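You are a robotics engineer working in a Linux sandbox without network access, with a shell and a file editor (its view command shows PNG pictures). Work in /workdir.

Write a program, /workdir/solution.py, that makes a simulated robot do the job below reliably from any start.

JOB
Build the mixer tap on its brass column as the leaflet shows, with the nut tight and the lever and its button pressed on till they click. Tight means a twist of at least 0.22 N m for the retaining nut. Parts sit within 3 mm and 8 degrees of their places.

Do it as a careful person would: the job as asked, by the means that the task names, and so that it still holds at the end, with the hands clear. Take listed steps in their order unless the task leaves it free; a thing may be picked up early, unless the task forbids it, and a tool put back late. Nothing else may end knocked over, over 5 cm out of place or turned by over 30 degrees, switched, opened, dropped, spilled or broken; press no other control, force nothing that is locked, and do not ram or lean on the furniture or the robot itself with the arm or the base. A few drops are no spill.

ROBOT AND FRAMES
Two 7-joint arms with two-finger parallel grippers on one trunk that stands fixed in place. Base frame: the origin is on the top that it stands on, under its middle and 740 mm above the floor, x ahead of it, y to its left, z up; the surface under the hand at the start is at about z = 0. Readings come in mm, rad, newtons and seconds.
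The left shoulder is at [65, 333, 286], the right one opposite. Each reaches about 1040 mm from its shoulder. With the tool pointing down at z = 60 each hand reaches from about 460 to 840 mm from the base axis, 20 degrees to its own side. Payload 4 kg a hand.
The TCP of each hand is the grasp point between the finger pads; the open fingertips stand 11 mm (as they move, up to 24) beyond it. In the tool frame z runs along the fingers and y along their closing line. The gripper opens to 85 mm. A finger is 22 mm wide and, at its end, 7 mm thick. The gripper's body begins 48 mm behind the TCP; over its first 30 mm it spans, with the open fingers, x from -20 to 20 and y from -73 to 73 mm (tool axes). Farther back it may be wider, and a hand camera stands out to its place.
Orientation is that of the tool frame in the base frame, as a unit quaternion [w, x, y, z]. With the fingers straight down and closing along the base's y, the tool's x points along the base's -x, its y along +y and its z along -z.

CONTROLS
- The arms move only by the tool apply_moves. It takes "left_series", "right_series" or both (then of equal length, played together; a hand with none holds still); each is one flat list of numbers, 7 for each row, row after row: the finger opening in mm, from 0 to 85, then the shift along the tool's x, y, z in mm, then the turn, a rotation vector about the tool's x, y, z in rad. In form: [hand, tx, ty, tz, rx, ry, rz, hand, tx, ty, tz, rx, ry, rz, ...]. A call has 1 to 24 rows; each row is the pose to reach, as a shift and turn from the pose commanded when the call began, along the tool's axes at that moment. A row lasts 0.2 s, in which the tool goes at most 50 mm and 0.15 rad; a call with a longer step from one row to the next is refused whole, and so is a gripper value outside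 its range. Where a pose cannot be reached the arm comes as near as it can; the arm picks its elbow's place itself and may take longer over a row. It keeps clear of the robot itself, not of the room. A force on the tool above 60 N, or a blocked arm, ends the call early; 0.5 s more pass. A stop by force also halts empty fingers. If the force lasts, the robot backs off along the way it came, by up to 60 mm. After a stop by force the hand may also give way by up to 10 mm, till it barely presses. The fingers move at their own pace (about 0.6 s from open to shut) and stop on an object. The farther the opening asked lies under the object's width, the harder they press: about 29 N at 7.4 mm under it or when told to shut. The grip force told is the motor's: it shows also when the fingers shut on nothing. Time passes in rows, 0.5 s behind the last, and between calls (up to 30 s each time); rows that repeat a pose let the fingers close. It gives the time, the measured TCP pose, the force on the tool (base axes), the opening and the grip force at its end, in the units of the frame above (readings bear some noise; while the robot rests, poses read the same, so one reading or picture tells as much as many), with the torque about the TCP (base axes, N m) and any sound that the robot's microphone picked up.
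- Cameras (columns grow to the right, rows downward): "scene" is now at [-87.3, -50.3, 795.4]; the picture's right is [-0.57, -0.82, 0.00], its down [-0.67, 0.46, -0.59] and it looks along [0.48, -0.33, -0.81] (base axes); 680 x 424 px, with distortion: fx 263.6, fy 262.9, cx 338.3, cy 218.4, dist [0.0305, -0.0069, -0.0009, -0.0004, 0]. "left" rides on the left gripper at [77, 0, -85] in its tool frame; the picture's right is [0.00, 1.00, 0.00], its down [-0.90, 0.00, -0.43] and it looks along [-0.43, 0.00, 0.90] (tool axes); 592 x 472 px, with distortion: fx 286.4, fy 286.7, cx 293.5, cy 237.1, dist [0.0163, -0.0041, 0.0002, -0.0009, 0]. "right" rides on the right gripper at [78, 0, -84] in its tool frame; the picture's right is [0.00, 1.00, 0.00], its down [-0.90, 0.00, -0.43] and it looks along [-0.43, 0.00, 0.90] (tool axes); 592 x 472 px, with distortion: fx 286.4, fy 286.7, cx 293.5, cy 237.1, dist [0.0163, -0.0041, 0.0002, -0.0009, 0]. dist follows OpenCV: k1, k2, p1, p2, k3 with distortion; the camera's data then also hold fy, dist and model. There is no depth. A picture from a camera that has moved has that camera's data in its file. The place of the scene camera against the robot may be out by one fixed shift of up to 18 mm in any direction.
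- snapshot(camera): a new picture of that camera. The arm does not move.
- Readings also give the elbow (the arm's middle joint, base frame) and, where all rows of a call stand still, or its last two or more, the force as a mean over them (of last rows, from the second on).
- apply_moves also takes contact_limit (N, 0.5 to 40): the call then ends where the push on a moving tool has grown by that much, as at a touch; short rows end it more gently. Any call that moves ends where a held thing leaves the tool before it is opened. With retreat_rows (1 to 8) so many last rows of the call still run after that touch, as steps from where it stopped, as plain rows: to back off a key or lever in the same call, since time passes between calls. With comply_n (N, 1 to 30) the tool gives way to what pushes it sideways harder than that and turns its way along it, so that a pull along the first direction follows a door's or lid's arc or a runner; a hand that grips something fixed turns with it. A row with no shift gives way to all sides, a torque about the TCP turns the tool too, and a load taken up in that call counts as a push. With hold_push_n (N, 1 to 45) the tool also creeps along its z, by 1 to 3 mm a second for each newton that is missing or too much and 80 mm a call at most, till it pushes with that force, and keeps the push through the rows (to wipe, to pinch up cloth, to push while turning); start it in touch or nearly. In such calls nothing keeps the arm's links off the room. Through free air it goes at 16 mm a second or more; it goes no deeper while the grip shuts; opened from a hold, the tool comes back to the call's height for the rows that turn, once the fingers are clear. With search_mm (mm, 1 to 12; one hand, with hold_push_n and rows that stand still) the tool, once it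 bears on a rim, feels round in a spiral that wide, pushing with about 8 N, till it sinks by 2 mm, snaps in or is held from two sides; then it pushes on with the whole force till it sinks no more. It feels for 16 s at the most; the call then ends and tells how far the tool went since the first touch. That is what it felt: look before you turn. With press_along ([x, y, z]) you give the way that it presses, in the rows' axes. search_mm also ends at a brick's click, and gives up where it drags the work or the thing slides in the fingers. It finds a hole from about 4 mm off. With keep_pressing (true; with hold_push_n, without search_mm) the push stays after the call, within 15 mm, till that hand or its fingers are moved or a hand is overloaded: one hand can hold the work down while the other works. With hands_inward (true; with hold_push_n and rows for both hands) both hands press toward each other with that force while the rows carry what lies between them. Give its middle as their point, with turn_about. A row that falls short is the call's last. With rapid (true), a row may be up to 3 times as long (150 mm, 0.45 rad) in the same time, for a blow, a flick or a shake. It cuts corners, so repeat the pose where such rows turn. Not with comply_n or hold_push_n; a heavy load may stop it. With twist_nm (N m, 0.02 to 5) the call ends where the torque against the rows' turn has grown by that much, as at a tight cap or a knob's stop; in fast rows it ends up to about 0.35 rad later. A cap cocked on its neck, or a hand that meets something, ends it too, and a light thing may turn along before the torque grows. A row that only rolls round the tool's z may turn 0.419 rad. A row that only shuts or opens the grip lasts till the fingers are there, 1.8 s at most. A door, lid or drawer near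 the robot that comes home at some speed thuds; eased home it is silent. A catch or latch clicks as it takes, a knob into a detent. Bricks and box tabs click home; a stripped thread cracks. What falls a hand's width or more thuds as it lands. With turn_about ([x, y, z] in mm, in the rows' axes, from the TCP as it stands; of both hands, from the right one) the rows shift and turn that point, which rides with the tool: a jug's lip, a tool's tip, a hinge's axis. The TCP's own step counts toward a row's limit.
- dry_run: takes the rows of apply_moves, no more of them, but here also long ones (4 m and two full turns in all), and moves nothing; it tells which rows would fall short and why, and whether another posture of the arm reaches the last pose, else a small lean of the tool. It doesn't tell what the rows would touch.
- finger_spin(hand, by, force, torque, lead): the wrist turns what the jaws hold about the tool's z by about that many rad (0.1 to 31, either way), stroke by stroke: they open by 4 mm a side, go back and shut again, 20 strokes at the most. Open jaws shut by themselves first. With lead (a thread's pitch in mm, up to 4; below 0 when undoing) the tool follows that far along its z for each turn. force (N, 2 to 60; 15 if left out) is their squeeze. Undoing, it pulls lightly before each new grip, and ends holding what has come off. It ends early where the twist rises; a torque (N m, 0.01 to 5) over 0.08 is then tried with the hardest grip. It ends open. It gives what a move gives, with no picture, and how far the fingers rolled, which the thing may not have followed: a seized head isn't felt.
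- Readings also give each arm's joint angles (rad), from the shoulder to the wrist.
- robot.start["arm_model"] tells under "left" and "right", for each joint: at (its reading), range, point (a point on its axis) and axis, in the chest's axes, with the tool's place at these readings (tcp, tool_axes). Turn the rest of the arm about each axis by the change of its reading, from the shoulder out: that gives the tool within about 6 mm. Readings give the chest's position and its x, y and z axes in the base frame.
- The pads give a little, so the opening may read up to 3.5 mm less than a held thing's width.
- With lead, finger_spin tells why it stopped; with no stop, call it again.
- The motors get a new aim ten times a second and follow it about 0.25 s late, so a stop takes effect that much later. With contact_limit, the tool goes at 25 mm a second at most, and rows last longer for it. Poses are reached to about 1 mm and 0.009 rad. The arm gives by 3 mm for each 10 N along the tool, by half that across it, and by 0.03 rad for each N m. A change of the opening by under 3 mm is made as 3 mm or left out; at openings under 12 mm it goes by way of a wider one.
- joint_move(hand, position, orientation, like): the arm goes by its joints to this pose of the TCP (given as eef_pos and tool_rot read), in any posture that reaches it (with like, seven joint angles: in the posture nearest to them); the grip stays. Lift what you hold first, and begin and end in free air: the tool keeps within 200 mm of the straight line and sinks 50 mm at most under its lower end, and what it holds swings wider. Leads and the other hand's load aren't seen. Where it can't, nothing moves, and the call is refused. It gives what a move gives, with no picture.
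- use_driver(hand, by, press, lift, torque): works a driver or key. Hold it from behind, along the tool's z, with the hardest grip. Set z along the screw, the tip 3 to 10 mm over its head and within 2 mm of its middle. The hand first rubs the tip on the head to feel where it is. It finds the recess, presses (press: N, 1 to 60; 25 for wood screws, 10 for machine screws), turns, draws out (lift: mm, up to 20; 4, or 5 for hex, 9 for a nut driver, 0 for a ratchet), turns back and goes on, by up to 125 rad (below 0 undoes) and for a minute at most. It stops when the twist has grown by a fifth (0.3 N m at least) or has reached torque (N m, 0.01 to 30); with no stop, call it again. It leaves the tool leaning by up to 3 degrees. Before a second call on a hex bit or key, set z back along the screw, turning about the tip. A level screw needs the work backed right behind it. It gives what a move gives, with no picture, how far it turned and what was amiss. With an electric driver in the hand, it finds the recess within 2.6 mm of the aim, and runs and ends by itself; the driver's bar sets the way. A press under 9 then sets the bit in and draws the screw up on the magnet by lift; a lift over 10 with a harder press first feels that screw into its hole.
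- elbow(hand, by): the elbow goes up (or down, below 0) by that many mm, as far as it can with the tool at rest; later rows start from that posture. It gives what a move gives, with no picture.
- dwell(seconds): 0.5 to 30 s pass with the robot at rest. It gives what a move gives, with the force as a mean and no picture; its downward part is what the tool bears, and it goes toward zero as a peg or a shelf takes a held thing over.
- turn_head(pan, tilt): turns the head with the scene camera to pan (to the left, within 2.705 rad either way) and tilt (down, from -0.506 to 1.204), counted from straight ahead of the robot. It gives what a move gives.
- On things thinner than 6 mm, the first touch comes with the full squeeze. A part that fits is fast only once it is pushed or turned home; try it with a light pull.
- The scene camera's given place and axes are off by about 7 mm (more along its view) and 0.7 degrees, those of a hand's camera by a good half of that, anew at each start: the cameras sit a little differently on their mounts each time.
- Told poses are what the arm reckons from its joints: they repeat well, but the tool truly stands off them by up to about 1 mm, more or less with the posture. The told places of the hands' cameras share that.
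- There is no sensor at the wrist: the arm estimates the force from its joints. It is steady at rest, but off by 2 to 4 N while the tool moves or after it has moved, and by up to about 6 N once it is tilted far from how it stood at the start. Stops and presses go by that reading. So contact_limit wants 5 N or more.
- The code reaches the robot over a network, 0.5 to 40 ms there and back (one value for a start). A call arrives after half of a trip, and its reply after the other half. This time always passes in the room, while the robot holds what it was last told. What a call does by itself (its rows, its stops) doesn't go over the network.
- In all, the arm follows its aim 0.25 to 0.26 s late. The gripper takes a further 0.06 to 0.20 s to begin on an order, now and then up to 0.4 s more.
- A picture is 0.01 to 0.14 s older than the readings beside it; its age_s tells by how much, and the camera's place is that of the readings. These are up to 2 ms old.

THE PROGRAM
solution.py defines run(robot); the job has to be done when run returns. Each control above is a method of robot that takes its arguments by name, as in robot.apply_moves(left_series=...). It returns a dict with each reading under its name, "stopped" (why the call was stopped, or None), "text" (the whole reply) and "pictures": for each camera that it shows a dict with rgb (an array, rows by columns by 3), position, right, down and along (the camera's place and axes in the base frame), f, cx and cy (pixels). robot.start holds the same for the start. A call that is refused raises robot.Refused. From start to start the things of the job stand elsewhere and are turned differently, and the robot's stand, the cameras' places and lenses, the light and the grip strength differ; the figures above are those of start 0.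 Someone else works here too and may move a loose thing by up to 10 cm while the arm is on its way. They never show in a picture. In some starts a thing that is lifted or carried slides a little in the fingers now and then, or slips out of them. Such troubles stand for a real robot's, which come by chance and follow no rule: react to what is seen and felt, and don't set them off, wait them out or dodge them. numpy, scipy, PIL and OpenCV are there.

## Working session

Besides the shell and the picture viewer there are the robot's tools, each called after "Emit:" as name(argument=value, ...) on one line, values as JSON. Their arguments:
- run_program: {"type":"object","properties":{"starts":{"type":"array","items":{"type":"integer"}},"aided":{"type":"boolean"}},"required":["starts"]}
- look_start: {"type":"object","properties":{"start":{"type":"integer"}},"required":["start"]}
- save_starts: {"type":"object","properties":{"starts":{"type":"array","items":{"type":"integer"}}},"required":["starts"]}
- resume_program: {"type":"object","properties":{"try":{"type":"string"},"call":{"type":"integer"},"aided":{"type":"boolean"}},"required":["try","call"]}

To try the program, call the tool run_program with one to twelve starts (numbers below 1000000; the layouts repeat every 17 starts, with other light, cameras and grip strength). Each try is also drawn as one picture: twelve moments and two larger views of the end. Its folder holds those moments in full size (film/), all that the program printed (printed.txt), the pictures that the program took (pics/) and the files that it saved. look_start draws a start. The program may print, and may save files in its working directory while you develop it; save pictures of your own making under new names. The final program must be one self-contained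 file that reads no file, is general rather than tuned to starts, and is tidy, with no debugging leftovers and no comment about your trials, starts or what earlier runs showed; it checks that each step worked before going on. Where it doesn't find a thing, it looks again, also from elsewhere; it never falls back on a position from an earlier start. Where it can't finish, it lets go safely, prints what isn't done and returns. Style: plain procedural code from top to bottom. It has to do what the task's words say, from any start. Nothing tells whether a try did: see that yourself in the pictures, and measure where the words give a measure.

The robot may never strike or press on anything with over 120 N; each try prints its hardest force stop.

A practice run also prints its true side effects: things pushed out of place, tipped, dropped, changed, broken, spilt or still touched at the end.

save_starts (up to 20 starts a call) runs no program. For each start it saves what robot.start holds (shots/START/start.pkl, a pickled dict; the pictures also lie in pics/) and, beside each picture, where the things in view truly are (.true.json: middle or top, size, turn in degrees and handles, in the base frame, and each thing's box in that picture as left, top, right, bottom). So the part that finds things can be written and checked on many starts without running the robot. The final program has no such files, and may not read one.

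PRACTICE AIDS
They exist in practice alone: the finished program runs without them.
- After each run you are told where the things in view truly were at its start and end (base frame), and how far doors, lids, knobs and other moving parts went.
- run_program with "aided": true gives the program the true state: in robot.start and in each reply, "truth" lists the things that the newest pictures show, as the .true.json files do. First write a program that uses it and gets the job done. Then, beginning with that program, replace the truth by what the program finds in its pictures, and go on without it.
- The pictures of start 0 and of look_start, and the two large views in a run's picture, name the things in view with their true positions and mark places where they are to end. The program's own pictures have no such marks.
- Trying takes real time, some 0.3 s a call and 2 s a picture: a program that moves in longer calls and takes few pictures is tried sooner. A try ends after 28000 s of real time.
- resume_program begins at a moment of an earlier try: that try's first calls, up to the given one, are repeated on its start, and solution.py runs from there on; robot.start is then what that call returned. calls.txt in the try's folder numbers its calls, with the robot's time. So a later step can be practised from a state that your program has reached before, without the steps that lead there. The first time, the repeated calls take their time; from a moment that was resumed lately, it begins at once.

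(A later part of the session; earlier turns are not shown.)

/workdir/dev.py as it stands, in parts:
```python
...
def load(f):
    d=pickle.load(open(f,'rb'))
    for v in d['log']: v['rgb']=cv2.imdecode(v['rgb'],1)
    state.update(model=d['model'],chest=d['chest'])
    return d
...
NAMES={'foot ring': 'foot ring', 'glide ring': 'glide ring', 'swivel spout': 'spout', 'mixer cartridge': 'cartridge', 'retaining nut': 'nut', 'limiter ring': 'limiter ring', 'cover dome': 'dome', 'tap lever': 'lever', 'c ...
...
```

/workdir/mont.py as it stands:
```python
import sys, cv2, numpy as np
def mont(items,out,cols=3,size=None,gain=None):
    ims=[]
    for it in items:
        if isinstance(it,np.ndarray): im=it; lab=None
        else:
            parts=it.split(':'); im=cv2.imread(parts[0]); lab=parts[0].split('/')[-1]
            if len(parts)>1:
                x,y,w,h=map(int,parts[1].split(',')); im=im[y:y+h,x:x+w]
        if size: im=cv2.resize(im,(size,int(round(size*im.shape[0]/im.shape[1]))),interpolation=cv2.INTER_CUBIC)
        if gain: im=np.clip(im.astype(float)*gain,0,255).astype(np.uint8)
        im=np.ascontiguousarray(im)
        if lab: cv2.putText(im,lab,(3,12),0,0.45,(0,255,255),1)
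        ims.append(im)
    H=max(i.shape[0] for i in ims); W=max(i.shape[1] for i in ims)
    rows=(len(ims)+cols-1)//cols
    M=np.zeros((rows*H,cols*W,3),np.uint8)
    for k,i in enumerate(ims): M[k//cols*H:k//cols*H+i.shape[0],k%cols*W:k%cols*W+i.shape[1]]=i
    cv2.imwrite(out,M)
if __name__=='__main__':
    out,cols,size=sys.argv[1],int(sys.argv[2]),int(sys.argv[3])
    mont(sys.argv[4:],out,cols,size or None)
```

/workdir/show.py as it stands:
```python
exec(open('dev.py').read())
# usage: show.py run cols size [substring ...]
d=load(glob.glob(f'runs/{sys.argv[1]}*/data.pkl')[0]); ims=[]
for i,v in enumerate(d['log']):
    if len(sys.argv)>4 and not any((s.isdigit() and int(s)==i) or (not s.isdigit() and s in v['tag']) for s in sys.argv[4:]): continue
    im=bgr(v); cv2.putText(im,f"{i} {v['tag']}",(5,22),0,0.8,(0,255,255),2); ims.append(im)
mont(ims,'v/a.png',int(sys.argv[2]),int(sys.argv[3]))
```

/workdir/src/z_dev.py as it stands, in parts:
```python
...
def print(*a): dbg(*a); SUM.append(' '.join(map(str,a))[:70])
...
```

Emit:
run_program(starts=[100,101,102,103,104,105,106,107,108,109,110,111], aided=true)

```text
start 100: the program ran to its end; ended at 263 s after 167 calls; force stops 0; side effects: mixer spout is still touched; picture: runs/025_start100/film.png
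truly, at the start (base frame, mm): foot ring middle [214.0, -435.0, 6.0], turned -168.0 degrees; glide ring middle [140.0, -175.0, 4.0], turned -19.0 degrees; swivel spout middle [358.0, 13.0, 28.0], turned -1.0 degrees; glide ring middle [222.0, -593.0, 4.0], turned 35.0 degrees; mixer cartridge middle [221.0, -704.0, 35.0], turned 121.0 degrees; limiter ring middle [263.0, -221.0, 5.0], turned -86.0 degrees; cover dome middle [419.0, -604.0, 22.0], turned 12.0 degrees; retaining nut middle [336.0, -548.0, 15.0], turned 160.0 degrees; tap lever middle [287.0, -334.0, 17.0], turned 106.0 degrees; cover button middle [319.0, -801.0, 8.0], turned 44.0 degrees; spout rest middle [417.0, -100.0, 23.0], turned 10.0 degrees; leaflet middle [615.0, -430.0, 133.0], turned -91.0 degrees; filter cartridge middle [285.0, 185.0, 48.0], turned 25.0 degrees
truly, at the end (base frame, mm): foot ring middle [386.0, -385.0, 26.0], turned -80.0 degrees; glide ring middle [385.0, -385.0, 36.0], turned -66.0 degrees; swivel spout middle [313.0, -387.0, 152.0], turned -90.0 degrees; glide ring middle [222.0, -593.0, 4.0], turned 35.0 degrees; limiter ring middle [263.0, -221.0, 5.0], turned -86.0 degrees; cover dome middle [419.0, -604.0, 22.0], turned 12.0 degrees; retaining nut middle [336.0, -548.0, 15.0], turned 160.0 degrees; tap lever middle [287.0, -334.0, 17.0], turned 106.0 degrees; filter housing middle [395.0, 447.0, 93.0], turned -90.0 degrees; stained cartridge middle [395.0, 447.0, 82.0], turned -10.0 degrees; leaflet middle [615.0, -430.0, 133.0], turned -91.0 degrees; filter cartridge middle [355.0, 255.0, 48.0], turned 50.0 degrees; filter housing middle [395.0, 542.0, 93.0], turned -90.0 degrees; filter cartridge middle [255.0, 275.0, 48.0], turned 0.0 degrees; stained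 cartridge middle [395.0, 542.0, 82.0], turned -10.0 degrees; spout rest middle [417.0, -100.0, 23.0], turned 10.0 degrees

start 101: the program ran to its end; ended at 873 s after 497 calls; force stops 0; side effects: none; picture: runs/025_start101/film.png
truly, at the start (base frame, mm): foot ring middle [192.0, 22.0, 6.0], turned -68.0 degrees; glide ring middle [283.0, 143.0, 4.0], turned 138.0 degrees; swivel spout middle [271.0, 356.0, 28.0], turned 36.0 degrees; glide ring middle [209.0, -134.0, 4.0], turned -163.0 degrees; mixer cartridge middle [184.0, -416.0, 35.0], turned -22.0 degrees; limiter ring middle [108.0, 224.0, 5.0], turned 101.0 degrees; cover dome middle [181.0, -254.0, 22.0], turned 172.0 degrees; retaining nut middle [359.0, -276.0, 15.0], turned 85.0 degrees; tap lever middle [409.0, -388.0, 17.0], turned -128.0 degrees; cover button middle [291.0, -171.0, 8.0], turned -61.0 degrees; leaflet middle [623.0, -39.0, 133.0], turned -90.0 degrees
truly, at the end (base frame, mm): foot ring middle [385.0, -35.0, 26.0], turned -93.0 degrees; glide ring middle [385.0, -35.0, 87.0], turned 138.0 degrees; swivel spout middle [311.0, -36.0, 78.0], turned -89.0 degrees; glide ring middle [385.0, -35.0, 36.0], turned -161.0 degrees; limiter ring middle [385.0, -35.0, 126.0], turned 168.0 degrees; cover dome middle [386.0, -36.0, 112.0], turned 86.0 degrees; tap lever middle [348.0, -34.0, 153.0], turned -90.0 degrees; cover button middle [385.0, -35.0, 166.0], turned -60.0 degrees; spout rest middle [395.0, 238.0, 23.0], turned 0.0 degrees; filter cartridge middle [285.0, 535.0, 48.0], turned 25.0 degrees; filter cartridge middle [355.0, 605.0, 48.0], turned 50.0 degrees; filter cartridge middle [255.0, 625.0, 48.0], turned 0.0 degrees; leaflet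 middle [623.0, -39.0, 133.0], turned -90.0 degrees

start 102: the program ran to its end; ended at 295 s after 187 calls; force stops 0; side effects: mixer spout is still touched; picture: runs/025_start102/film.png
truly, at the start (base frame, mm): foot ring middle [283.0, -115.0, 6.0], turned 139.0 degrees; glide ring middle [156.0, -399.0, 4.0], turned -130.0 degrees; swivel spout middle [353.0, -198.0, 25.0], turned 74.0 degrees; glide ring middle [253.0, -441.0, 4.0], turned -71.0 degrees; mixer cartridge middle [532.0, -773.0, 35.0], turned 7.0 degrees; limiter ring middle [493.0, -99.0, 5.0], turned 160.0 degrees; cover dome middle [291.0, -747.0, 22.0], turned -31.0 degrees; retaining nut middle [324.0, -610.0, 15.0], turned 25.0 degrees; tap lever middle [282.0, -306.0, 17.0], turned -179.0 degrees; cover button middle [385.0, -538.0, 8.0], turned 96.0 degrees; leaflet middle [619.0, -385.0, 133.0], turned -90.0 degrees; spout rest middle [382.0, -153.0, 23.0], turned 4.0 degrees; filter cartridge middle [285.0, 185.0, 48.0], turned 25.0 degrees
truly, at the end (base frame, mm): foot ring middle [385.0, -385.0, 26.0], turned -2.0 degrees; glide ring middle [156.0, -399.0, 4.0], turned -130.0 degrees; swivel spout middle [311.0, -386.0, 151.0], turned -97.0 degrees; glide ring middle [385.0, -385.0, 36.0], turned -6.0 degrees; mixer cartridge middle [532.0, -773.0, 35.0], turned 7.0 degrees; limiter ring middle [493.0, -99.0, 5.0], turned 160.0 degrees; retaining nut middle [324.0, -610.0, 15.0], turned 25.0 degrees; tap lever middle [282.0, -306.0, 17.0], turned -179.0 degrees; cover button middle [385.0, -538.0, 8.0], turned 96.0 degrees; filter housing middle [395.0, 447.0, 93.0], turned -90.0 degrees; spout rest middle [383.0, -157.0, 23.0], turned 4.0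 degrees; stained cartridge middle [395.0, 447.0, 82.0], turned -10.0 degrees; leaflet middle [619.0, -385.0, 133.0], turned -90.0 degrees; filter cartridge middle [355.0, 255.0, 48.0], turned 50.0 degrees; filter cartridge middle [255.0, 275.0, 48.0], turned 0.0 degrees; filter cartridge middle [285.0, 185.0, 48.0], turned 25.0 degrees

start 103: the program ran to its end; ended at 829 s after 472 calls; force stops 0; side effects: none; picture: runs/025_start103/film.png
truly, at the start (base frame, mm): foot ring middle [173.0, 206.0, 6.0], turned -77.0 degrees; glide ring middle [183.0, 355.0, 4.0], turned 84.0 degrees; swivel spout middle [163.0, 144.0, 28.0], turned 63.0 degrees; glide ring middle [373.0, -121.0, 4.0], turned -27.0 degrees; mixer cartridge middle [255.0, -192.0, 35.0], turned 142.0 degrees; limiter ring middle [-25.0, 363.0, 5.0], turned -24.0 degrees; cover dome middle [137.0, 20.0, 22.0], turned -13.0 degrees; retaining nut middle [258.0, 2.0, 15.0], turned 153.0 degrees; tap lever middle [215.0, -97.0, 17.0], turned -110.0 degrees; cover button middle [393.0, 4.0, 8.0], turned 38.0 degrees; spout rest middle [345.0, 387.0, 23.0], turned 0.0 degrees; leaflet middle [562.0, 103.0, 133.0], turned -92.0 degrees
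truly, at the end (base frame, mm): foot ring middle [335.0, 115.0, 26.0], turned -73.0 degrees; swivel spout middle [261.0, 115.0, 78.0], turned -90.0 degrees; glide ring middle [336.0, 115.0, 36.0], turned -2.0 degrees; cover dome middle [334.0, 115.0, 112.0], turned 79.0 degrees; tap lever middle [298.0, 115.0, 153.0], turned -90.0 degrees; cover button middle [334.0, 115.0, 166.0], turned 60.0 degrees; spout rest middle [345.0, 387.0, 23.0], turned 0.0 degrees; leaflet middle [562.0, 103.0, 133.0], turned -92.0 degrees

start 104: the program ran to its end; ended at 96 s after 71 calls; force stops 0; side effects: none; picture: runs/025_start104/film.png
truly, at the start (base frame, mm): foot ring middle [175.0, -144.0, 6.0], turned 112.0 degrees; glide ring middle [150.0, 23.0, 4.0], turned -18.0 degrees; swivel spout middle [308.0, 196.0, 28.0], turned 128.0 degrees; mixer cartridge middle [263.0, -313.0, 35.0], turned -83.0 degrees; limiter ring middle [472.0, 109.0, 5.0], turned 159.0 degrees; cover dome middle [429.0, -305.0, 22.0], turned -177.0 degrees; retaining nut middle [342.0, -320.0, 15.0], turned 29.0 degrees; tap lever middle [451.0, -425.0, 17.0], turned -47.0 degrees; cover button middle [248.0, -480.0, 8.0], turned -28.0 degrees; leaflet middle [624.0, -113.0, 133.0], turned -90.0 degrees
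truly, at the end (base frame, mm): foot ring middle [175.0, -144.0, 6.0], turned 112.0 degrees; glide ring middle [150.0, 23.0, 4.0], turned -18.0 degrees; swivel spout middle [308.0, 196.0, 28.0], turned 128.0 degrees; glide ring middle [145.0, -432.0, 4.0], turned -92.0 degrees; mixer cartridge middle [263.0, -313.0, 35.0], turned -83.0 degrees; limiter ring middle [472.0, 109.0, 5.0], turned 159.0 degrees; cover dome middle [429.0, -305.0, 22.0], turned -177.0 degrees; retaining nut middle [342.0, -320.0, 15.0], turned 29.0 degrees; tap lever middle [451.0, -425.0, 17.0], turned -47.0 degrees; cover button middle [248.0, -480.0, 8.0], turned -28.0 degrees; filter cartridge middle [285.0, 435.0, 48.0], turned 25.0 degrees; filter cartridge middle [355.0, 505.0, 48.0], turned 50.0 degrees; spout rest middle [315.0, 172.0, 23.0], turned 3.0 degrees; filter cartridge middle [255.0, 525.0, 48.0], turned 0.0 degrees; leaflet middle [624.0, -113.0, 133.0], turned -90.0 degrees; filter housing middle [395.0, 697.0, 93.0], turned -90.0 degrees

start 105: the simulator could not run this start; take another

start 106: the program ran to its end; ended at 39 s after 54 calls; force stops 0; side effects: none; picture: runs/025_start106/film.png
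truly, at the start (base frame, mm): foot ring middle [225.0, -218.0, 6.0], turned 0.0 degrees; glide ring middle [203.0, 57.0, 4.0], turned 95.0 degrees; swivel spout middle [331.0, 266.0, 36.0], turned -109.0 degrees; glide ring middle [506.0, -309.0, 4.0], turned -163.0 degrees; mixer cartridge middle [205.0, -80.0, 35.0], turned 62.0 degrees; limiter ring middle [163.0, 129.0, 5.0], turned -20.0 degrees; cover dome middle [312.0, -168.0, 22.0], turned 91.0 degrees; retaining nut middle [269.0, -332.0, 15.0], turned 142.0 degrees; tap lever middle [447.0, -195.0, 17.0], turned 2.0 degrees; cover button middle [373.0, -264.0, 8.0], turned -27.0 degrees; leaflet middle [611.0, -11.0, 133.0], turned -87.0 degrees; spout rest middle [400.0, 225.0, 23.0], turned -4.0 degrees
truly, at the end (base frame, mm): foot ring middle [225.0, -218.0, 6.0], turned 0.0 degrees; glide ring middle [203.0, 57.0, 4.0], turned 95.0 degrees; swivel spout middle [331.0, 266.0, 36.0], turned -109.0 degrees; glide ring middle [506.0, -309.0, 4.0], turned -163.0 degrees; mixer cartridge middle [205.0, -80.0, 35.0], turned 62.0 degrees; limiter ring middle [163.0, 129.0, 5.0], turned -20.0 degrees; cover dome middle [312.0, -168.0, 22.0], turned 91.0 degrees; retaining nut middle [269.0, -332.0, 15.0], turned 142.0 degrees; tap lever middle [447.0, -195.0, 17.0], turned 2.0 degrees; cover button middle [373.0, -264.0, 8.0], turned -27.0 degrees; spout rest middle [400.0, 225.0, 23.0], turned -4.0 degrees; filter cartridge middle [285.0, 535.0, 48.0], turned 25.0 degrees; filter cartridge middle [355.0, 605.0, 48.0], turned 50.0 degrees; filter cartridge middle [255.0, 625.0, 48.0], turned 0.0 degrees

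start 107: the program ran to its end; ended at 710 s after 423 calls; force stops 0; side effects: none; picture: runs/025_start107/film.png
truly, at the start (base frame, mm): foot ring middle [218.0, -336.0, 6.0], turned 83.0 degrees; glide ring middle [371.0, -286.0, 4.0], turned -101.0 degrees; swivel spout middle [410.0, 0.0, 28.0], turned 65.0 degrees; glide ring middle [277.0, -631.0, 4.0], turned -133.0 degrees; mixer cartridge middle [370.0, -653.0, 35.0], turned 37.0 degrees; limiter ring middle [142.0, -203.0, 5.0], turned -24.0 degrees; cover dome middle [267.0, -444.0, 22.0], turned -18.0 degrees; retaining nut middle [327.0, -795.0, 15.0], turned -130.0 degrees; tap lever middle [262.0, -543.0, 17.0], turned -100.0 degrees; cover button middle [421.0, -548.0, 8.0], turned -85.0 degrees; spout rest middle [425.0, -119.0, 23.0], turned -6.0 degrees; leaflet middle [604.0, -389.0, 133.0], turned -92.0 degrees; filter cartridge middle [285.0, 135.0, 48.0], turned 25.0 degrees; filter cartridge middle [355.0, 205.0, 48.0], turned 50.0 degrees
truly, at the end (base frame, mm): foot ring middle [385.0, -435.0, 26.0], turned 101.0 degrees; glide ring middle [385.0, -435.0, 87.0], turned -80.0 degrees; swivel spout middle [311.0, -437.0, 78.0], turned -88.0 degrees; glide ring middle [386.0, -435.0, 36.0], turned -88.0 degrees; cover dome middle [384.0, -435.0, 112.0], turned 28.0 degrees; tap lever middle [348.0, -435.0, 153.0], turned -91.0 degrees; cover button middle [385.0, -435.0, 166.0], turned -16.0 degrees; filter housing middle [395.0, 397.0, 93.0], turned -90.0 degrees; stained cartridge middle [395.0, 397.0, 82.0], turned -10.0 degrees; filter housing middle [395.0, 492.0, 93.0], turned -90.0 degrees; stained cartridge middle [395.0, 492.0, 82.0], turned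 -10.0 degrees; filter cartridge middle [355.0, 205.0, 48.0], turned 50.0 degrees; leaflet middle [604.0, -389.0, 133.0], turned -92.0 degrees; filter cartridge middle [255.0, 225.0, 48.0], turned 0.0 degrees; filter housing middle [395.0, 587.0, 93.0], turned -90.0 degrees; filter base middle [395.0, 465.0, 85.0], turned -90.0 degrees

start 108: the program ran to its end; ended at 308 s after 186 calls; force stops 0; side effects: mixer glide1 is still touched; picture: runs/025_start108/film.png
truly, at the start (base frame, mm): foot ring middle [298.0, 232.0, 6.0], turned -6.0 degrees; glide ring middle [23.0, 167.0, 4.0], turned 68.0 degrees; swivel spout middle [218.0, 446.0, 29.0], turned 125.0 degrees; glide ring middle [439.0, -122.0, 4.0], turned 8.0 degrees; mixer cartridge middle [261.0, 150.0, 35.0], turned 81.0 degrees; cover dome middle [108.0, -34.0, 22.0], turned -108.0 degrees; retaining nut middle [341.0, -205.0, 15.0], turned 106.0 degrees; tap lever middle [168.0, -236.0, 17.0], turned -100.0 degrees; cover button middle [313.0, -60.0, 8.0], turned -159.0 degrees; filter cartridge middle [285.0, 635.0, 48.0], turned 25.0 degrees; filter cartridge middle [355.0, 705.0, 48.0], turned 50.0 degrees; spout rest middle [395.0, 337.0, 23.0], turned 0.0 degrees; leaflet middle [578.0, 173.0, 133.0], turned -87.0 degrees; filter cartridge middle [255.0, 725.0, 48.0], turned 0.0 degrees; filter housing middle [395.0, 897.0, 93.0], turned -90.0 degrees
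truly, at the end (base frame, mm): foot ring middle [385.0, 65.0, 26.0], turned -29.0 degrees; glide ring middle [385.0, 65.0, 117.0], turned -23.0 degrees; swivel spout middle [218.0, 446.0, 29.0], turned 125.0 degrees; glide ring middle [439.0, -122.0, 4.0], turned 8.0 degrees; mixer cartridge middle [261.0, 150.0, 35.0], turned 81.0 degrees; cover dome middle [108.0, -34.0, 22.0], turned -108.0 degrees; retaining nut middle [341.0, -205.0, 15.0], turned 106.0 degrees; tap lever middle [168.0, -236.0, 17.0], turned -100.0 degrees; cover button middle [313.0, -60.0, 8.0], turned -159.0 degrees; leaflet middle [578.0, 173.0, 133.0], turned -87.0 degrees; spout rest middle [395.0, 337.0, 23.0], turned 0.0 degrees; filter cartridge middle [285.0, 635.0, 48.0], turned 25.0 degrees

start 109: the program ran to its end; ended at 342 s after 222 calls; force stops 0; side effects: mixer spout is still touched; picture: runs/025_start109/film.png
truly, at the start (base frame, mm): foot ring middle [228.0, 183.0, 6.0], turned -109.0 degrees; glide ring middle [206.0, 65.0, 4.0], turned 84.0 degrees; swivel spout middle [240.0, 280.0, 28.0], turned 86.0 degrees; glide ring middle [229.0, -123.0, 4.0], turned -126.0 degrees; mixer cartridge middle [129.0, 56.0, 35.0], turned -99.0 degrees; limiter ring middle [237.0, 404.0, 5.0], turned -110.0 degrees; cover dome middle [355.0, -82.0, 22.0], turned -103.0 degrees; retaining nut middle [301.0, -366.0, 15.0], turned 119.0 degrees; tap lever middle [437.0, -124.0, 17.0], turned -171.0 degrees; cover button middle [60.0, -176.0, 8.0], turned -66.0 degrees; leaflet middle [558.0, 177.0, 133.0], turned -86.0 degrees; spout rest middle [395.0, 338.0, 23.0], turned 0.0 degrees
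truly, at the end (base frame, mm): foot ring middle [385.0, 65.0, 26.0], turned -82.0 degrees; glide ring middle [206.0, 65.0, 4.0], turned 84.0 degrees; swivel spout middle [312.0, 64.0, 152.0], turned -90.0 degrees; glide ring middle [385.0, 65.0, 36.0], turned -127.0 degrees; mixer cartridge middle [129.0, 56.0, 35.0], turned -99.0 degrees; limiter ring middle [237.0, 404.0, 5.0], turned -110.0 degrees; cover dome middle [355.0, -82.0, 22.0], turned -103.0 degrees; retaining nut middle [301.0, -366.0, 15.0], turned 119.0 degrees; tap lever middle [437.0, -124.0, 17.0], turned -171.0 degrees; cover button middle [60.0, -176.0, 8.0], turned -66.0 degrees; leaflet middle [558.0, 177.0, 133.0], turned -86.0 degrees; spout rest middle [395.0, 338.0, 23.0], turned 0.0 degrees

start 110: the program ran to its end; ended at 309 s after 213 calls; force stops 0; side effects: mixer glide1 is still touched; picture: runs/025_start110/film.png
truly, at the start (base frame, mm): foot ring middle [233.0, -24.0, 6.0], turned 83.0 degrees; glide ring middle [222.0, -267.0, 4.0], turned 75.0 degrees; swivel spout middle [471.0, -146.0, 36.0], turned 104.0 degrees; glide ring middle [278.0, -747.0, 4.0], turned -131.0 degrees; mixer cartridge middle [406.0, -698.0, 35.0], turned 65.0 degrees; limiter ring middle [226.0, -105.0, 5.0], turned 65.0 degrees; cover dome middle [379.0, -618.0, 22.0], turned -73.0 degrees; retaining nut middle [262.0, -591.0, 15.0], turned -61.0 degrees; tap lever middle [223.0, -428.0, 17.0], turned -2.0 degrees; cover button middle [162.0, -711.0, 8.0], turned 74.0 degrees; spout rest middle [421.0, -138.0, 23.0], turned 14.0 degrees; filter cartridge middle [285.0, 135.0, 48.0], turned 25.0 degrees; filter cartridge middle [355.0, 205.0, 48.0], turned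 50.0 degrees
truly, at the end (base frame, mm): foot ring middle [385.0, -435.0, 26.0], turned 7.0 degrees; glide ring middle [385.0, -434.0, 116.0], turned 53.0 degrees; swivel spout middle [363.0, -369.0, 31.0], turned -56.0 degrees; glide ring middle [385.0, -435.0, 36.0], turned -82.0 degrees; mixer cartridge middle [406.0, -698.0, 35.0], turned 65.0 degrees; limiter ring middle [226.0, -105.0, 5.0], turned 65.0 degrees; cover dome middle [379.0, -618.0, 22.0], turned -73.0 degrees; retaining nut middle [262.0, -591.0, 15.0], turned -61.0 degrees; tap lever middle [223.0, -428.0, 17.0], turned -3.0 degrees; filter housing middle [395.0, 397.0, 93.0], turned -90.0 degrees; leaflet middle [627.0, -433.0, 133.0], turned -92.0 degrees; stained cartridge middle [395.0, 397.0, 82.0], turned -10.0 degrees; filter housing middle [395.0, 492.0, 93.0], turned -90.0 degrees; stained cartridge middle [395.0, 492.0, 82.0], turned -10.0 degrees; filter cartridge middle [355.0, 205.0, 48.0], turned 50.0 degrees; spout rest middle [421.0, -138.0, 23.0], turned 14.0 degrees

start 111: the program ran to its end; ended at 443 s after 300 calls; force stops 0; side effects: none; picture: runs/025_start111/film.png
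truly, at the start (base frame, mm): foot ring middle [211.0, -261.0, 6.0], turned -144.0 degrees; glide ring middle [222.0, -537.0, 4.0], turned 21.0 degrees; swivel spout middle [447.0, -168.0, 28.0], turned -149.0 degrees; glide ring middle [376.0, -824.0, 4.0], turned -58.0 degrees; mixer cartridge middle [134.0, -834.0, 35.0], turned -145.0 degrees; limiter ring middle [466.0, -405.0, 5.0], turned 113.0 degrees; cover dome middle [379.0, -938.0, 22.0], turned 25.0 degrees; retaining nut middle [181.0, -739.0, 15.0], turned -9.0 degrees; tap lever middle [426.0, -743.0, 17.0], turned -94.0 degrees; cover button middle [479.0, -636.0, 8.0], turned -105.0 degrees; filter cartridge middle [355.0, 105.0, 48.0], turned 50.0 degrees; filter cartridge middle [285.0, 35.0, 48.0], turned 25.0 degrees; spout rest middle [386.0, -239.0, 23.0], turned 4.0 degrees; filter cartridge middle [255.0, 125.0, 48.0], turned 0.0 degrees; filter housing middle [395.0, 297.0, 93.0], turned -90.0 degrees; stained cartridge middle [395.0, 297.0, 82.0], turned -10.0 degrees
truly, at the end (base frame, mm): foot ring middle [385.0, -535.0, 26.0], turned 172.0 degrees; glide ring middle [385.0, -534.0, 36.0], turned 44.0 degrees; swivel spout middle [312.0, -536.0, 78.0], turned -89.0 degrees; glide ring middle [385.0, -535.0, 87.0], turned -35.0 degrees; mixer cartridge middle [384.0, -535.0, 117.0], turned -90.0 degrees; limiter ring middle [466.0, -405.0, 5.0], turned 113.0 degrees; retaining nut middle [180.0, -737.0, 15.0], turned -8.0 degrees; tap lever middle [426.0, -743.0, 17.0], turned -94.0 degrees; cover button middle [479.0, -636.0, 8.0], turned -105.0 degrees; filter housing middle [395.0, 297.0, 93.0], turned -90.0 degrees; filter housing middle [395.0, 392.0, 93.0], turned -90.0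 degrees; stained cartridge middle [395.0, 297.0, 82.0], turned -10.0 degrees; stained cartridge middle [395.0, 392.0, 82.0], turned -10.0 degrees; filter base middle [395.0, 365.0, 85.0], turned -90.0 degrees; spout rest middle [386.0, -239.0, 23.0], turned 4.0 degrees; filter cartridge middle [355.0, 105.0, 48.0], turned 50.0 degrees
```

```bash
cd /workdir; for s in 100 102 104 106 108 109 110 111; do echo "#### $s"; tail -n 16 runs/025_start$s/log.txt | cut -c1-150 | grep -v "^calls"; done
```

```text
#### 100
  T hold [-1.7 -0.3 -0. ] tilt 0 0 
 lowered False 0.7
  SLID 133 apply_moves [ 8.1 -1.5 20.7] tilt 0 z [32.0, 40.0] w 69.1
== spout call 135 t 196.1 q3 0.635
 inspect spout [359.  91.   6.] ['0.77 [359.  91.]']
 plan right True 1.5 tilt 0.23 [59.  0. 43.]
 hover [-0.4  0.4 -1.7] 0.76
  T lying [-0.5 -2.6 -2.3] tilt 12 13 yaw 0
 shut 21.3
  T hold [-0.4 -2.4 -2.1] tilt 12 13 yaw 0
  T hold [-3.  -0.4 -1.4] tilt 0 1 yaw -0
 lowered True 40.1
  T hold [-2.6  0.2 -2.1] tilt 0 2 yaw 0
 lowered True 40.2
FAILED the spout does not go on
#### 102
 hover [ 0.1 -1.2 -1. ] 0.29
Trying again, since the spout is no longer where it was.
 inspect spout [ 275. -171.   23.] ['0.17 [ 274. -174.]']
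 plan right True 20.9 tilt 0.77 [57.  6. 41.]
 hover [-0.7  1.5 -2.5] 0.3
  T lying [-27.1  10.4 -66.3] tilt 79 77 yaw 30
 shut 20.7
  T hold [-21.3  12.3 -63.5] tilt 80 72 yaw 22
  T hold [ -5.8  10.5 -13.2] tilt 0 10 yaw 7
  SLID 174 apply_moves [ 1.5  0.9 -0.5] tilt 10 z [90.0, 195.0] w 20.7
 lowered True 59.2
  FIXED by truth [1.5 1.1 0.2]
  T hold [ -5.3   9.9 -15.5] tilt 0 11 yaw 7
 lowered True 56.8
FAILED the spout does not go on
#### 104
plate 2.36 [ 382.5 -147.5   20. ]
cal left 7 [ 385.2 -135.6    0. ] 0.95 [-0.4 -0.6  0.1]
untwist left [ 1.   0.1  1.1  1.8 -0.1  1.4  0.1]
cal right 7 [ 389.5 -132.5    0. ] 0.12 [-3.3 -5.9 -0.2]
FAILED the right camera does not show the plate's marks
#### 106
plate 2.09 [400. -50.  20.]
FAILED the plate with the column was not found
#### 108
 hover [-0.7  0.5  0. ] 0.88
 footness 8.36 0.159 0.052
  T lying [ 0.9 -0.1  0. ] tilt 0 0 
 shut 56.7
  T hold [ 2.4 -1.   0. ] tilt 0 0 
  T hold [-0.7 -2.4 -0.1] tilt 0 0 
 lowered True 43.7
  STOP 176 apply_moves stopped in row 3 (right hand): it sank and bears again, or is held from two sides; the commanded pose is now the measure
  SLID 176 apply_moves [-1.5  0.8 -0.9] tilt 32 z [80.0, 121.0] w 56.7
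 searched 42.1  it sank and bears again, or is held from two sides; the commanded pose is now the measured one
  T hold [-0.7 -1.8 15.5] tilt 0 32 
 lowered True 40.3
  STOP 185 apply_moves stopped in row 3 (right hand): it sank and bears again, or is held from two sides; the commanded pose is now the measure
 searched -12.5  it sank and bears again, or is held from two sides; the commanded pose is now the measured one
FAILED the glide ring does not go on
#### 109
  T hold [-0.9  0.  -0.2] tilt 0 0 
 lowered False -0.2
  SLID 184 apply_moves [ 0.4  0.3 20.6] tilt 0 z [32.0, 40.0] w 69.5
== spout call 186 t 276.7 q3 0.346
 inspect spout [161. 287.   9.] ['0.65 [160. 286.]']
 plan left True 4.9 tilt 0.45 [59. -4. 42.]
 hover [-0.6  0.2 -2.3] 0.72
  T lying [ 0.4  0.6 -1.5] tilt 12 13 yaw 1
 shut 20.8
  T hold [ 0.5 -0.1 -1.6] tilt 12 13 yaw 1
  T hold [-0.7 -1.2 -2.4] tilt 0 2 yaw -0
 lowered True 40.3
  T hold [-0.4 -0.9 -2.6] tilt 0 2 yaw -0
 lowered True 39.8
FAILED the spout does not go on
#### 110
  SLID 176 apply_moves [-1.3 -6.2 -3.2] tilt 62 z [-25.0, 191.0] w 34.0
== glide ring call 178 t 259.3 q3 0.782
 inspect glide ring [234. -24.   0.] []
 inspect glide ring [ 223. -267.    0.] ['0.72 [ 222. -266.]']
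 plan right True 3.1 tilt 0.3 [ 1.  0. 23.]
 hover [0.3 0.2 0. ] 0.81
 footness 7.99 0.197 0.037
  T lying [0.6 0.9 0. ] tilt 0 0 
 shut 57.0
  T hold [0.7 0.3 0. ] tilt 0 0 
  T hold [-0.1 -0.1  0.6] tilt 0 0 
 lowered False -7.6
  T hold [ 0.1 -0.4  1. ] tilt 0 1 
 lowered False -7.9
FAILED the glide ring does not go on
#### 111
  FIXED by truth [0.5 0.5 2.3]
  T hold [-0.4 -0.9 -0.4] tilt 0 0 yaw 0
 lowered True 0.5
== nut call 225 t 334.6 q3 0.525
 inspect nut [ 180. -740.    0.] []
 inspect nut [ 376. -339.    0.] []
 inspect nut [ 402. -339.   -0.] []
 inspect nut [ 368. -307.   -0.] []
 inspect nut [ 378. -148.    0.] []
 inspect nut [ 181. -737.    0.] []
 inspect nut [ 383. -175.   -0.] []
 inspect nut [ 349. -483.   -0.] []
 inspect nut [ 341. -516.   -0.] []
 inspect nut [ 373. -487.   -0.] []
FAILED the nut was not found
```

```bash
cd /workdir && for s in 101 103 107; do echo "#### $s"; grep -v "T hold\|T lying\| inspect\| shut\| hover\|footness" runs/025_start$s/log.txt | cut -c1-110 | tr '\n' '|' | sed 's/==/\n==/g'; echo; done
```

```text
#### 101
plate 2.93 [382.5 -37.5  20. ]|untwist right [ 1.   0.1  1.1  1.8 -0.   1.4  0.1]|cal left 7 [385.4 -35.4   0. ] 0.97 [1.2 0.1 8.6]|untwist left [ 1.2  0.1  1.3  1.8 -0.1  1.4  0.1]|cal right 7 [385.4 -35.1   0. ] 0.98 [ -1.3  -1.  -11.7]|
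== foot ring call 104 t 152.2 q3 1.709| plan left True 0.4 tilt 0.0 [-0.  0. 21.]|Trying again, since that ring is not the foot ring.| plan right True 1.0 tilt 0.1 [ 0.  0. 22.]|Trying again, since that ring is not the foot ring.| plan right True 0.3 tilt 0.0 [-0. -0. 21.]| lowered False 0.2|  SLID 146 apply_moves [ 0.3 -0.5 33.1] tilt 0 z [20.0, 32.0] w 69.8|
== glide ring call 148 t 210.2 q3 0.607| plan right True 1.0 tilt 0.1 [ 0.  0. 22.]| lowered False 0.1|  SLID 172 apply_moves [ 1.9 -0.3 21.2] tilt 0 z [32.0, 40.0] w 69.5|
== spout call 174 t 242.8 q3 0.867| plan left True 3.2 tilt 0.3 [59.  2. 43.]| lowered True 0.6|
== glide ring call 205 t 293.3 q3 1.566| plan left True 0.4 tilt 0.0 [-0.  0. 21.]| lowered True 1.1|
== cartridge call 228 t 324.4 q3 1.415|untwist left [ 1.3  0.1  1.4  1.8 -0.1  1.4  0.2]| plan right True 3.7 tilt 0.4 [ 0.  4. 75.]| lowered True -0.3|
== nut call 256 t 371.8 q3 1.414| plan right True 0.4 tilt 0.0 [-0.  0. 28.]| lowered True 0.5| spin None 12.008 5 -2.0 | spin the twist at the wrist rose to the torque asked for 7.086 4 -3.6 | spin the twist at the wrist rose to the torque asked for 1.257 3 -2.0 |
== limiter ring call 292 t 539.5 q3 0.695| plan right True 3.1 tilt 0.0 [-0.  0. 25.]| lowered True 0.5|
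== dome call 317 t 581.1 q3 0.267| plan left True 3.9 tilt 0.0 [-0.  0. 31.]|Trying again, since the dome is no longer where it was.|untwist left [-1.1  0.3 -1.4  1.7  0.3  1.4 -0.3]|joint move right [ 228. -472.  300.]| plan right True 5.6 tilt 0.6 [ 3.  5. 34.]| lowered True 0.5|
== lever call 429 t 773.3 q3 1.677| plan right True 0.3 tilt 0.0 [ 0. -0. 28.]| lowered True -0.2| touch -0.3 0|  HEARD 460 snap| pressed -1.4 1|
== button call 461 t 821.9 q3 0.654| plan right True 0.1 tilt 0.0 [-0. -0. 29.]| lowered True 0.2| touch -0.2 1|  HEARD 492 snap| pressed -1.7 2|DONE|calls 497 pics 129 q3 0.894 t 873.0 real 2065|
#### 103
plate 2.62 [345.  117.5  20. ]|cal left 7 [334.4 114.5   0. ] 0.99 [ 1.3  2.3 -7. ]|untwist left [ 1.   0.1  1.1  1.8 -0.1  1.4  0.1]|cal right 7 [336.4 113.2   0. ] 1.0 [-5.2  2.4 -1.6]|untwist left [ 1.3  0.2  1.6  1.8 -0.2  1.4  0.3]|
== foot ring call 105 t 158.6 q3 1.792| plan right True 1.2 tilt 0.0 [-0. -0. 21.]|Trying again, since that ring is not the foot ring.| plan right True 3.4 tilt 0.0 [-0. -0. 21.]| lowered False -0.2|  SLID 136 apply_moves [ 0.2 -0.7 32.9] tilt 0 z [20.0, 32.0] w 70.6|
== glide ring call 138 t 198.6 q3 0.461| plan right True 1.2 tilt 0.0 [-0. -0. 21.]| lowered False 1.0|  SLID 162 apply_moves [ 0.7 -2.1 21.7] tilt 0 z [32.0, 40.0] w 68.8|
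== spout call 164 t 229.2 q3 0.284| plan left True 3.6 tilt 0.3 [59. -2. 43.]| lowered True 0.7|
== glide ring call 193 t 280.1 q3 0.541| plan left True 6.5 tilt 0.7 [ 0.  8. 23.]| lowered True 0.7|  SLID 218 apply_moves [-1.5 -0.9 -0.7] tilt 2 z [82.0, 92.0] w 69.1|
== cartridge call 220 t 320.0 q3 0.691| plan left True 2.8 tilt 0.0 [ 0. -0. 73.]| lowered True -0.1|  SLID 250 apply_moves [ 2.1 -0.6 -0.3] tilt 0 z [82.0, 152.0] w 22.0|
== nut call 252 t 370.1 q3 0.401| plan left True 1.8 tilt 0.0 [ 0.  0. 28.]| lowered True 0.8|  SLID 333 apply_moves [ 1.1 -1.4  0.7] tilt 0 z [96.0, 126.0] w 64.4| spin None 12.008 5 -2.2 | spin the twist at the wrist rose to the torque asked for 6.824 4 -3.9 | spin the twist at the wrist rose to the torque asked for 0.262 2 -3.6 |
== limiter ring call 345 t 625.5 q3 1.192|left hand would fall short: row 19 (row 19: joint 4 at its end (1 is at the shoulder); short by 44.0 mm and 5.|joint move left [ 22. 478. 158.]| plan left True 17.3 tilt 0.8 [ 0. 12. 25.]| lowered True 0.7|
== dome call 377 t 687.8 q3 1.41| plan left True 0.2 tilt 0.0 [ 0.  0. 31.]| lowered True 0.6|
== lever call 404 t 728.7 q3 1.03| plan left True 1.4 tilt 0.0 [ 0. -0. 28.]| lowered True 0.2| touch -0.6 0|  HEARD 435 snap| pressed -1.5 1|
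== button call 436 t 778.0 q3 0.705| plan left True 0.1 tilt 0.0 [-0.  0. 29.]| lowered True 0.3| touch -0.2 1|  HEARD 467 snap| pressed -1.7 2|DONE|calls 472 pics 121 q3 0.595 t 829.1 real 1910|
#### 107
plate 2.98 [ 380. -430.   20.]|cal right 7 [ 385.4 -436.2    0. ] 0.99 [-3.5  4.2  3.6]|
== foot ring call 63 t 81.6 q3 1.29| plan right True 0.0 tilt 0.0 [-0.  0. 21.]|Trying again, since that ring is not the foot ring.| plan right True 0.3 tilt 0.0 [-0. -0. 21.]|Trying again, since that ring is not the foot ring.|untwist right [-1.1  0.4 -1.6  1.7  0.4  1.5 -0.5]| plan right True 5.4 tilt 0.4 [ 2. -1. 24.]| lowered False 0.2|  SLID 104 apply_moves [13.  -1.7 30.1] tilt 0 z [20.0, 32.0] w 70.4|
== glide ring call 106 t 142.3 q3 1.583| plan right True 0.0 tilt 0.0 [-0.  0. 21.]| lowered False -0.4|  SLID 130 apply_moves [-0.5 -2.2 20.9] tilt 0 z [32.0, 40.0] w 69.4|
== spout call 132 t 171.3 q3 0.773| plan right True 5.5 tilt 0.17 [54.  0. 42.]| lowered True -2.4|  SLID 157 apply_moves [-0.9 -0.1  2.8] tilt 2 z [35.0, 121.0] w 34.0|
== glide ring call 159 t 217.3 q3 0.644| plan right True 0.2 tilt 0.0 [-0.  0. 21.]| lowered True 0.4|
== cartridge call 184 t 246.7 q3 0.646| plan right True 0.6 tilt 0.0 [-0. -0. 73.]| lowered True -0.0|
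== nut call 211 t 285.3 q3 0.84| plan right True 1.8 tilt 0.0 [ 0.  0. 28.]| lowered True 0.2| spin None 12.008 5 -1.4 | spin the twist at the wrist rose to the torque asked for 6.894 5 -3.4 | spin the twist at the wrist rose to the torque asked for 0.017 2 -3.9 |
== limiter ring call 249 t 442.1 q3 0.901| plan right True 3.8 tilt 0.4 [ 3.  2. 27.]| lowered True 0.7|
== dome call 278 t 490.4 q3 0.595|untwist right [ 1.8 -0.2  1.7  1.8  0.2  1.4 -0.2]| plan right True 15.1 tilt 0.7 [-0. -8. 34.]| lowered True 0.3|
== lever call 357 t 614.3 q3 1.651| plan right True 0.6 tilt 0.0 [ 0.  0. 28.]| lowered True -0.1| touch -0.5 0|  HEARD 386 snap| pressed -1.5 1|
== button call 387 t 658.5 q3 0.262| plan right True 1.7 tilt 0.0 [-0.  0. 29.]| lowered True -0.3| touch -0.3 1|  HEARD 418 snap| pressed -1.7 2|DONE|calls 423 pics 118 q3 0.262 t 710.2 real 1833|
```

```bash
cd /workdir && grep -h "^cal" runs/025_start108/log.txt runs/025_start109/log.txt runs/025_start100/log.txt; grep -n "" runs/025_start110/log.txt | sed -n '/== spout/,/== glide/p' | cut -c1-140;  grep -n "" runs/025_start111/log.txt | sed -n '/== cartr/,/== nut/p' | cut -c1-140
cat > t_slip.py <<'E'
exec(open('dev.py').read())
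REN={v:k for k,v in NAMES.items()}
for f in sorted(glob.glob(f'runs/{sys.argv[1]}*/data.pkl')):
    d=pickle.load(open(f,'rb')); out=[]; cur=None
    for e in d['trace']:
        if not e['held'] or not e['truth']: cur=None; continue
        hand,name=e['held']; tool,w=e[hand][:2]
        ts=[t for t in e['truth'] if t['name']==REN[name]]
        if not ts: continue
        t=min(ts,key=lambda t:np.linalg.norm(t['centre']-tool[0])); c=tool[1].T@(t['centre']-tool[0])
        if cur is None: cur=c; w0=w; last=c
        if w>w0+5: continue
        if np.linalg.norm(c-last)>2.0: out.append(f"{name} call {e['call']} d{np.round(c-cur,1)} tilt {t['tilt']} z{t['foot_top_z'][0]:.0f} w{w}"); last=c
    print(f.split('/')[1],*out,sep='\n   ')
E
python3 t_slip.py 025
```

```text
cal left 7 [384.7  65.3   0. ] 0.9 [-0.5 -0.6  2.7]
cal right 7 [386.4  64.8   0. ] 0.95 [ 2.6  0.1 -1.1]
calls 186 pics 49 q3 0.468 t 308.4 real 1155
cal left 7 [385.4  64.1   0. ] 0.98 [ 2.1  4.  -0.2]
cal right 7 [385.1  65.5   0. ] 0.99 [-4.9  3.2 -8.9]
calls 222 pics 57 q3 0.438 t 341.8 real 1220
cal right 7 [ 384.  -386.8    0. ] 0.91 [ 0.3 -2.9  1.7]
calls 167 pics 49 q3 0.634 t 262.9 real 1136
31:== spout call 144 t 174.2 q3 0.504
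32: inspect spout [ 398. -171.    7.] ['0.47 [ 393. -167.]']
33: plan right True 6.6 tilt 0.22 [85.  2. 53.]
34: hover [ 1.2 -0.3  4.3] 0.43
35:  T lying [ 2.4 -2.4 -7.4] tilt 14 18 yaw -1
36: shut 20.4
37:  T hold [ 2.8 -1.8 -7.1] tilt 14 18 yaw -0
38:  SLID 158 apply_moves [-0.   0.6  3.3] tilt 6 z [89.0, 189.0] w 20.4
39:  FIXED by truth [-0.2  0.3  3.1]
40:  T hold [-4.7 -2.8 -6.2] tilt 0 5 yaw -2
41: lowered True 56.8
42:  SLID 167 apply_moves [-0.6  0.6  1.2] tilt 9 z [99.0, 207.0] w 20.4
43:  T hold [ -6.7  -0.4 -13.3] tilt 0 9 yaw -0
44:  SLID 173 apply_moves [-2.8  0.2 -7.3] tilt 38 z [10.0, 200.0] w 20.7
45:  SLID 174 apply_moves [ -6.4   0.6 -11.3] tilt 52 z [-15.0, 196.0] w 20.7
46: lowered False -2.4
47:  SLID 176 apply_moves [-1.3 -6.2 -3.2] tilt 62 z [-25.0, 191.0] w 34.0
48:== glide ring call 178 t 259.3 q3 0.782
53:== cartridge call 183 t 286.3 q3 0.665
54: inspect cartridge [ 136. -837.    0.] ['0.52 [ 136. -837.]']
55: plan right True 0.3 tilt 0.0 [ 0. -0. 73.]
56: hover [-0.2  0.   0. ] 0.93
57:  T lying [ 0.9 -1.   0.1] tilt 0 0 yaw -1
58: shut 8.7
59:  T hold [ 0.2  0.2 -0. ] tilt 0 0 yaw -0
60:  STOP 199 apply_moves stopped in row 6 (right hand): the held thing left the tool; the commanded pose is now the measured one
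61:  HEARD 199 thud
62:  SLID 199 apply_moves [ 12.8  66.  112.9] tilt 0 z [0.0, 70.0] w 0.0
63:Trying again, since the right arm was stopped on its way: stopped in row 6 (right hand): the held thing left the tool; the commanded pose
64: inspect cartridge [ 136. -837.    0.] ['0.57 [ 190. -807.]']
65: inspect cartridge [ 190. -807.    0.] ['0.50 [ 189. -808.]']
66: plan right True 0.3 tilt 0.0 [-0. -0. 73.]
67: hover [0.3 0.4 0. ] 0.88
68:  T lying [ 0.4 -1.1  0.1] tilt 0 0 yaw 0
69: shut 8.7
70:  T hold [ 0.6 -1.  -0. ] tilt 0 0 yaw 0
71:  SLID 215 apply_moves [0.5 0.5 2.3] tilt 0 z [110.0, 180.0] w 8.7
72:  FIXED by truth [0.5 0.5 2.3]
73:  T hold [-0.4 -0.9 -0.4] tilt 0 0 yaw 0
74: lowered True 0.5
75:== nut call 225 t 334.6 q3 0.525
025_start100
025_start101
025_start102
   spout call 182 d[2.1 0.7 0.4] tilt 10 z88 w20.7
025_start103
025_start104
025_start106
025_start107
025_start108
   glide ring call 185 d[-1.4  0.6 -1.5] tilt 1 z41 w56.7
025_start109
025_start110
   spout call 158 d[-0.   0.6  3.3] tilt 6 z89 w20.4
   spout call 167 d[-0.6  0.6  1.2] tilt 9 z99 w20.4
   spout call 173 d[-2.8  0.2 -7.3] tilt 38 z10 w20.7
   spout call 174 d[ -6.4   0.6 -11.3] tilt 52 z-15 w20.7
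025_start111
   foot ring call 94 d[1.9 0.2 1.5] tilt 2 z107 w56.7
   cartridge call 199 d[ 12.8  66.  112.9] tilt 0 z0 w0.0
   cartridge call 215 d[0.5 0.5 2.3] tilt 0 z110 w8.7
```

```bash
cd /workdir && cat > t_tr.py <<'E'
exec(open('dev.py').read())
REN={v:k for k,v in NAMES.items()}
d=pickle.load(open(glob.glob(f'runs/{sys.argv[1]}*/data.pkl')[0],'rb'))
for e in d['trace']:
    if not int(sys.argv[2])<=e['call']<=int(sys.argv[3]) or e['name']=='snapshot': continue
    if e['held'] and e['truth']:
        hand,name=e['held']; tool,w,f,tq,g=e[hand]
        ts=[t for t in e['truth'] if t['name']==REN[name]]; t=min(ts,key=lambda t:np.linalg.norm(t['centre']-tool[0]))
        print(e['call'],e['t'],np.round(tool[0]),w,g,f,tq,np.round(tool[1].T@(t['centre']-tool[0]),1),t['tilt'],t['yaw'],t['foot_top_z'])
E
python3 t_tr.py 025_start111 88 97; python3 t_tr.py 025_start111 195 220;  python3 t_tr.py 025_start110 153 168; python3 show.py 025_start111 4 450 "nut" "cartridge s" "cartridge he"
```

```text
91 137.5 [ 241. -254.   94.] 57.3 42.4 [-2.9, -0.5, -3.0] [0.29, -0.29, -0.07] [ 5.4 -0.  18.1] 0 -143.0 [69.0, 81.0]
94 140.8 [ 387. -537.  136.] 56.7 41.5 [-0.9, 1.5, -2.4] [-0.24, 0.16, 0.03] [ 7.3  0.2 19.6] 2 172.0 [107.0, 122.0]
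96 141.8 [ 386. -535.  130.] 56.7 41.9 [-1.8, 0.5, -0.4] [-0.26, -0.2, 0.13] [ 7.7  0.4 20.4] 2 172.0 [101.0, 116.0]
97 142.7 [ 385. -536.  129.] 56.7 41.7 [-1.9, 1.9, 0.4] [-0.22, -0.32, 0.11] [ 6.9 -0.  20.2] 3 172.0 [100.0, 116.0]
196 305.0 [ 136. -837.  148.] 8.7 42.6 [-2.3, -0.8, -1.3] [0.11, -0.25, 0.01] [-2.8 -0.5 37. ] 0 -145.0 [76.0, 146.0]
199 306.8 [ 223. -750.  184.] 0.0 33.1 [0.5, -0.1, -1.3] [0.16, -0.06, -0.14] [ 10.   65.5 149.9] 0 -86.0 [0.0, 70.0]
212 322.7 [ 190. -808.  149.] 8.7 42.9 [-1.5, 1.4, -2.2] [-0.17, -0.18, -0.02] [-0.9  1.5 37.8] 0 -86.0 [76.0, 146.0]
215 326.2 [ 385. -535.  185.] 8.7 42.8 [-0.9, 1.2, -1.3] [-0.22, 0.02, -0.16] [-0.4  2.  40.1] 0 -90.0 [110.0, 180.0]
217 327.2 [ 385. -536.  178.] 8.7 43.2 [-0.8, 1.5, -1.9] [-0.22, 0.09, -0.11] [-0.8  1.2 40.4] 0 -90.0 [103.0, 173.0]
218 328.1 [ 386. -535.  178.] 8.7 42.7 [-1.9, 1.4, -2.6] [-0.22, -0.08, -0.13] [-0.8  2.2 40.4] 0 -90.0 [103.0, 173.0]
219 329.1 [ 386. -535.  179.] 8.7 43.1 [-1.7, 0.0, -1.0] [0.06, 0.0, -0.08] [-0.7  1.6 40.3] 0 -90.0 [103.0, 174.0]
155 202.0 [ 483. -122.  119.] 20.4 30.9 [1.5, 1.2, -4.0] [-0.24, -0.01, -0.05] [15.6 -0.8 11.6] 18 103.0 [39.0, 177.0]
158 206.6 [ 313. -387.  156.] 20.4 30.8 [0.9, 0.9, -3.8] [-0.21, 0.16, 0.23] [15.6 -0.2 15. ] 6 -30.0 [89.0, 189.0]
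159 209.1 [ 301. -437.  165.] 20.4 31.4 [0.3, 0.8, -4.0] [-0.06, 0.03, 0.08] [15.4 -0.5 14.8] 5 -88.0 [105.0, 191.0]
161 210.1 [ 301. -437.  159.] 20.4 30.7 [0.3, 0.4, -3.4] [0.0, 0.1, 0.18] [15.3 -0.4 14.6] 5 -88.0 [98.0, 186.0]
162 211.0 [ 301. -437.  160.] 20.4 30.5 [-2.0, 0.9, -1.8] [0.04, 0.19, 0.22] [15.1 -0.1 15.1] 5 -89.0 [98.0, 186.0]
163 211.9 [ 301. -436.  159.] 20.4 31.3 [-3.1, 0.5, -0.3] [0.02, 0.12, 0.21] [15. -0. 15.] 5 -89.0 [98.0, 186.0]
165 213.5 [ 298. -436.  153.] 20.4 30.7 [-0.2, 0.5, -3.6] [-0.18, 0.08, 0.04] [14.9 -0.5 13.6] 9 -89.0 [83.0, 191.0]
167 214.6 [ 298. -435.  168.] 20.4 30.6 [-0.4, 0.7, -2.8] [-0.26, -0.06, -0.07] [15.  -0.2 12.9] 9 -89.0 [99.0, 207.0]
```

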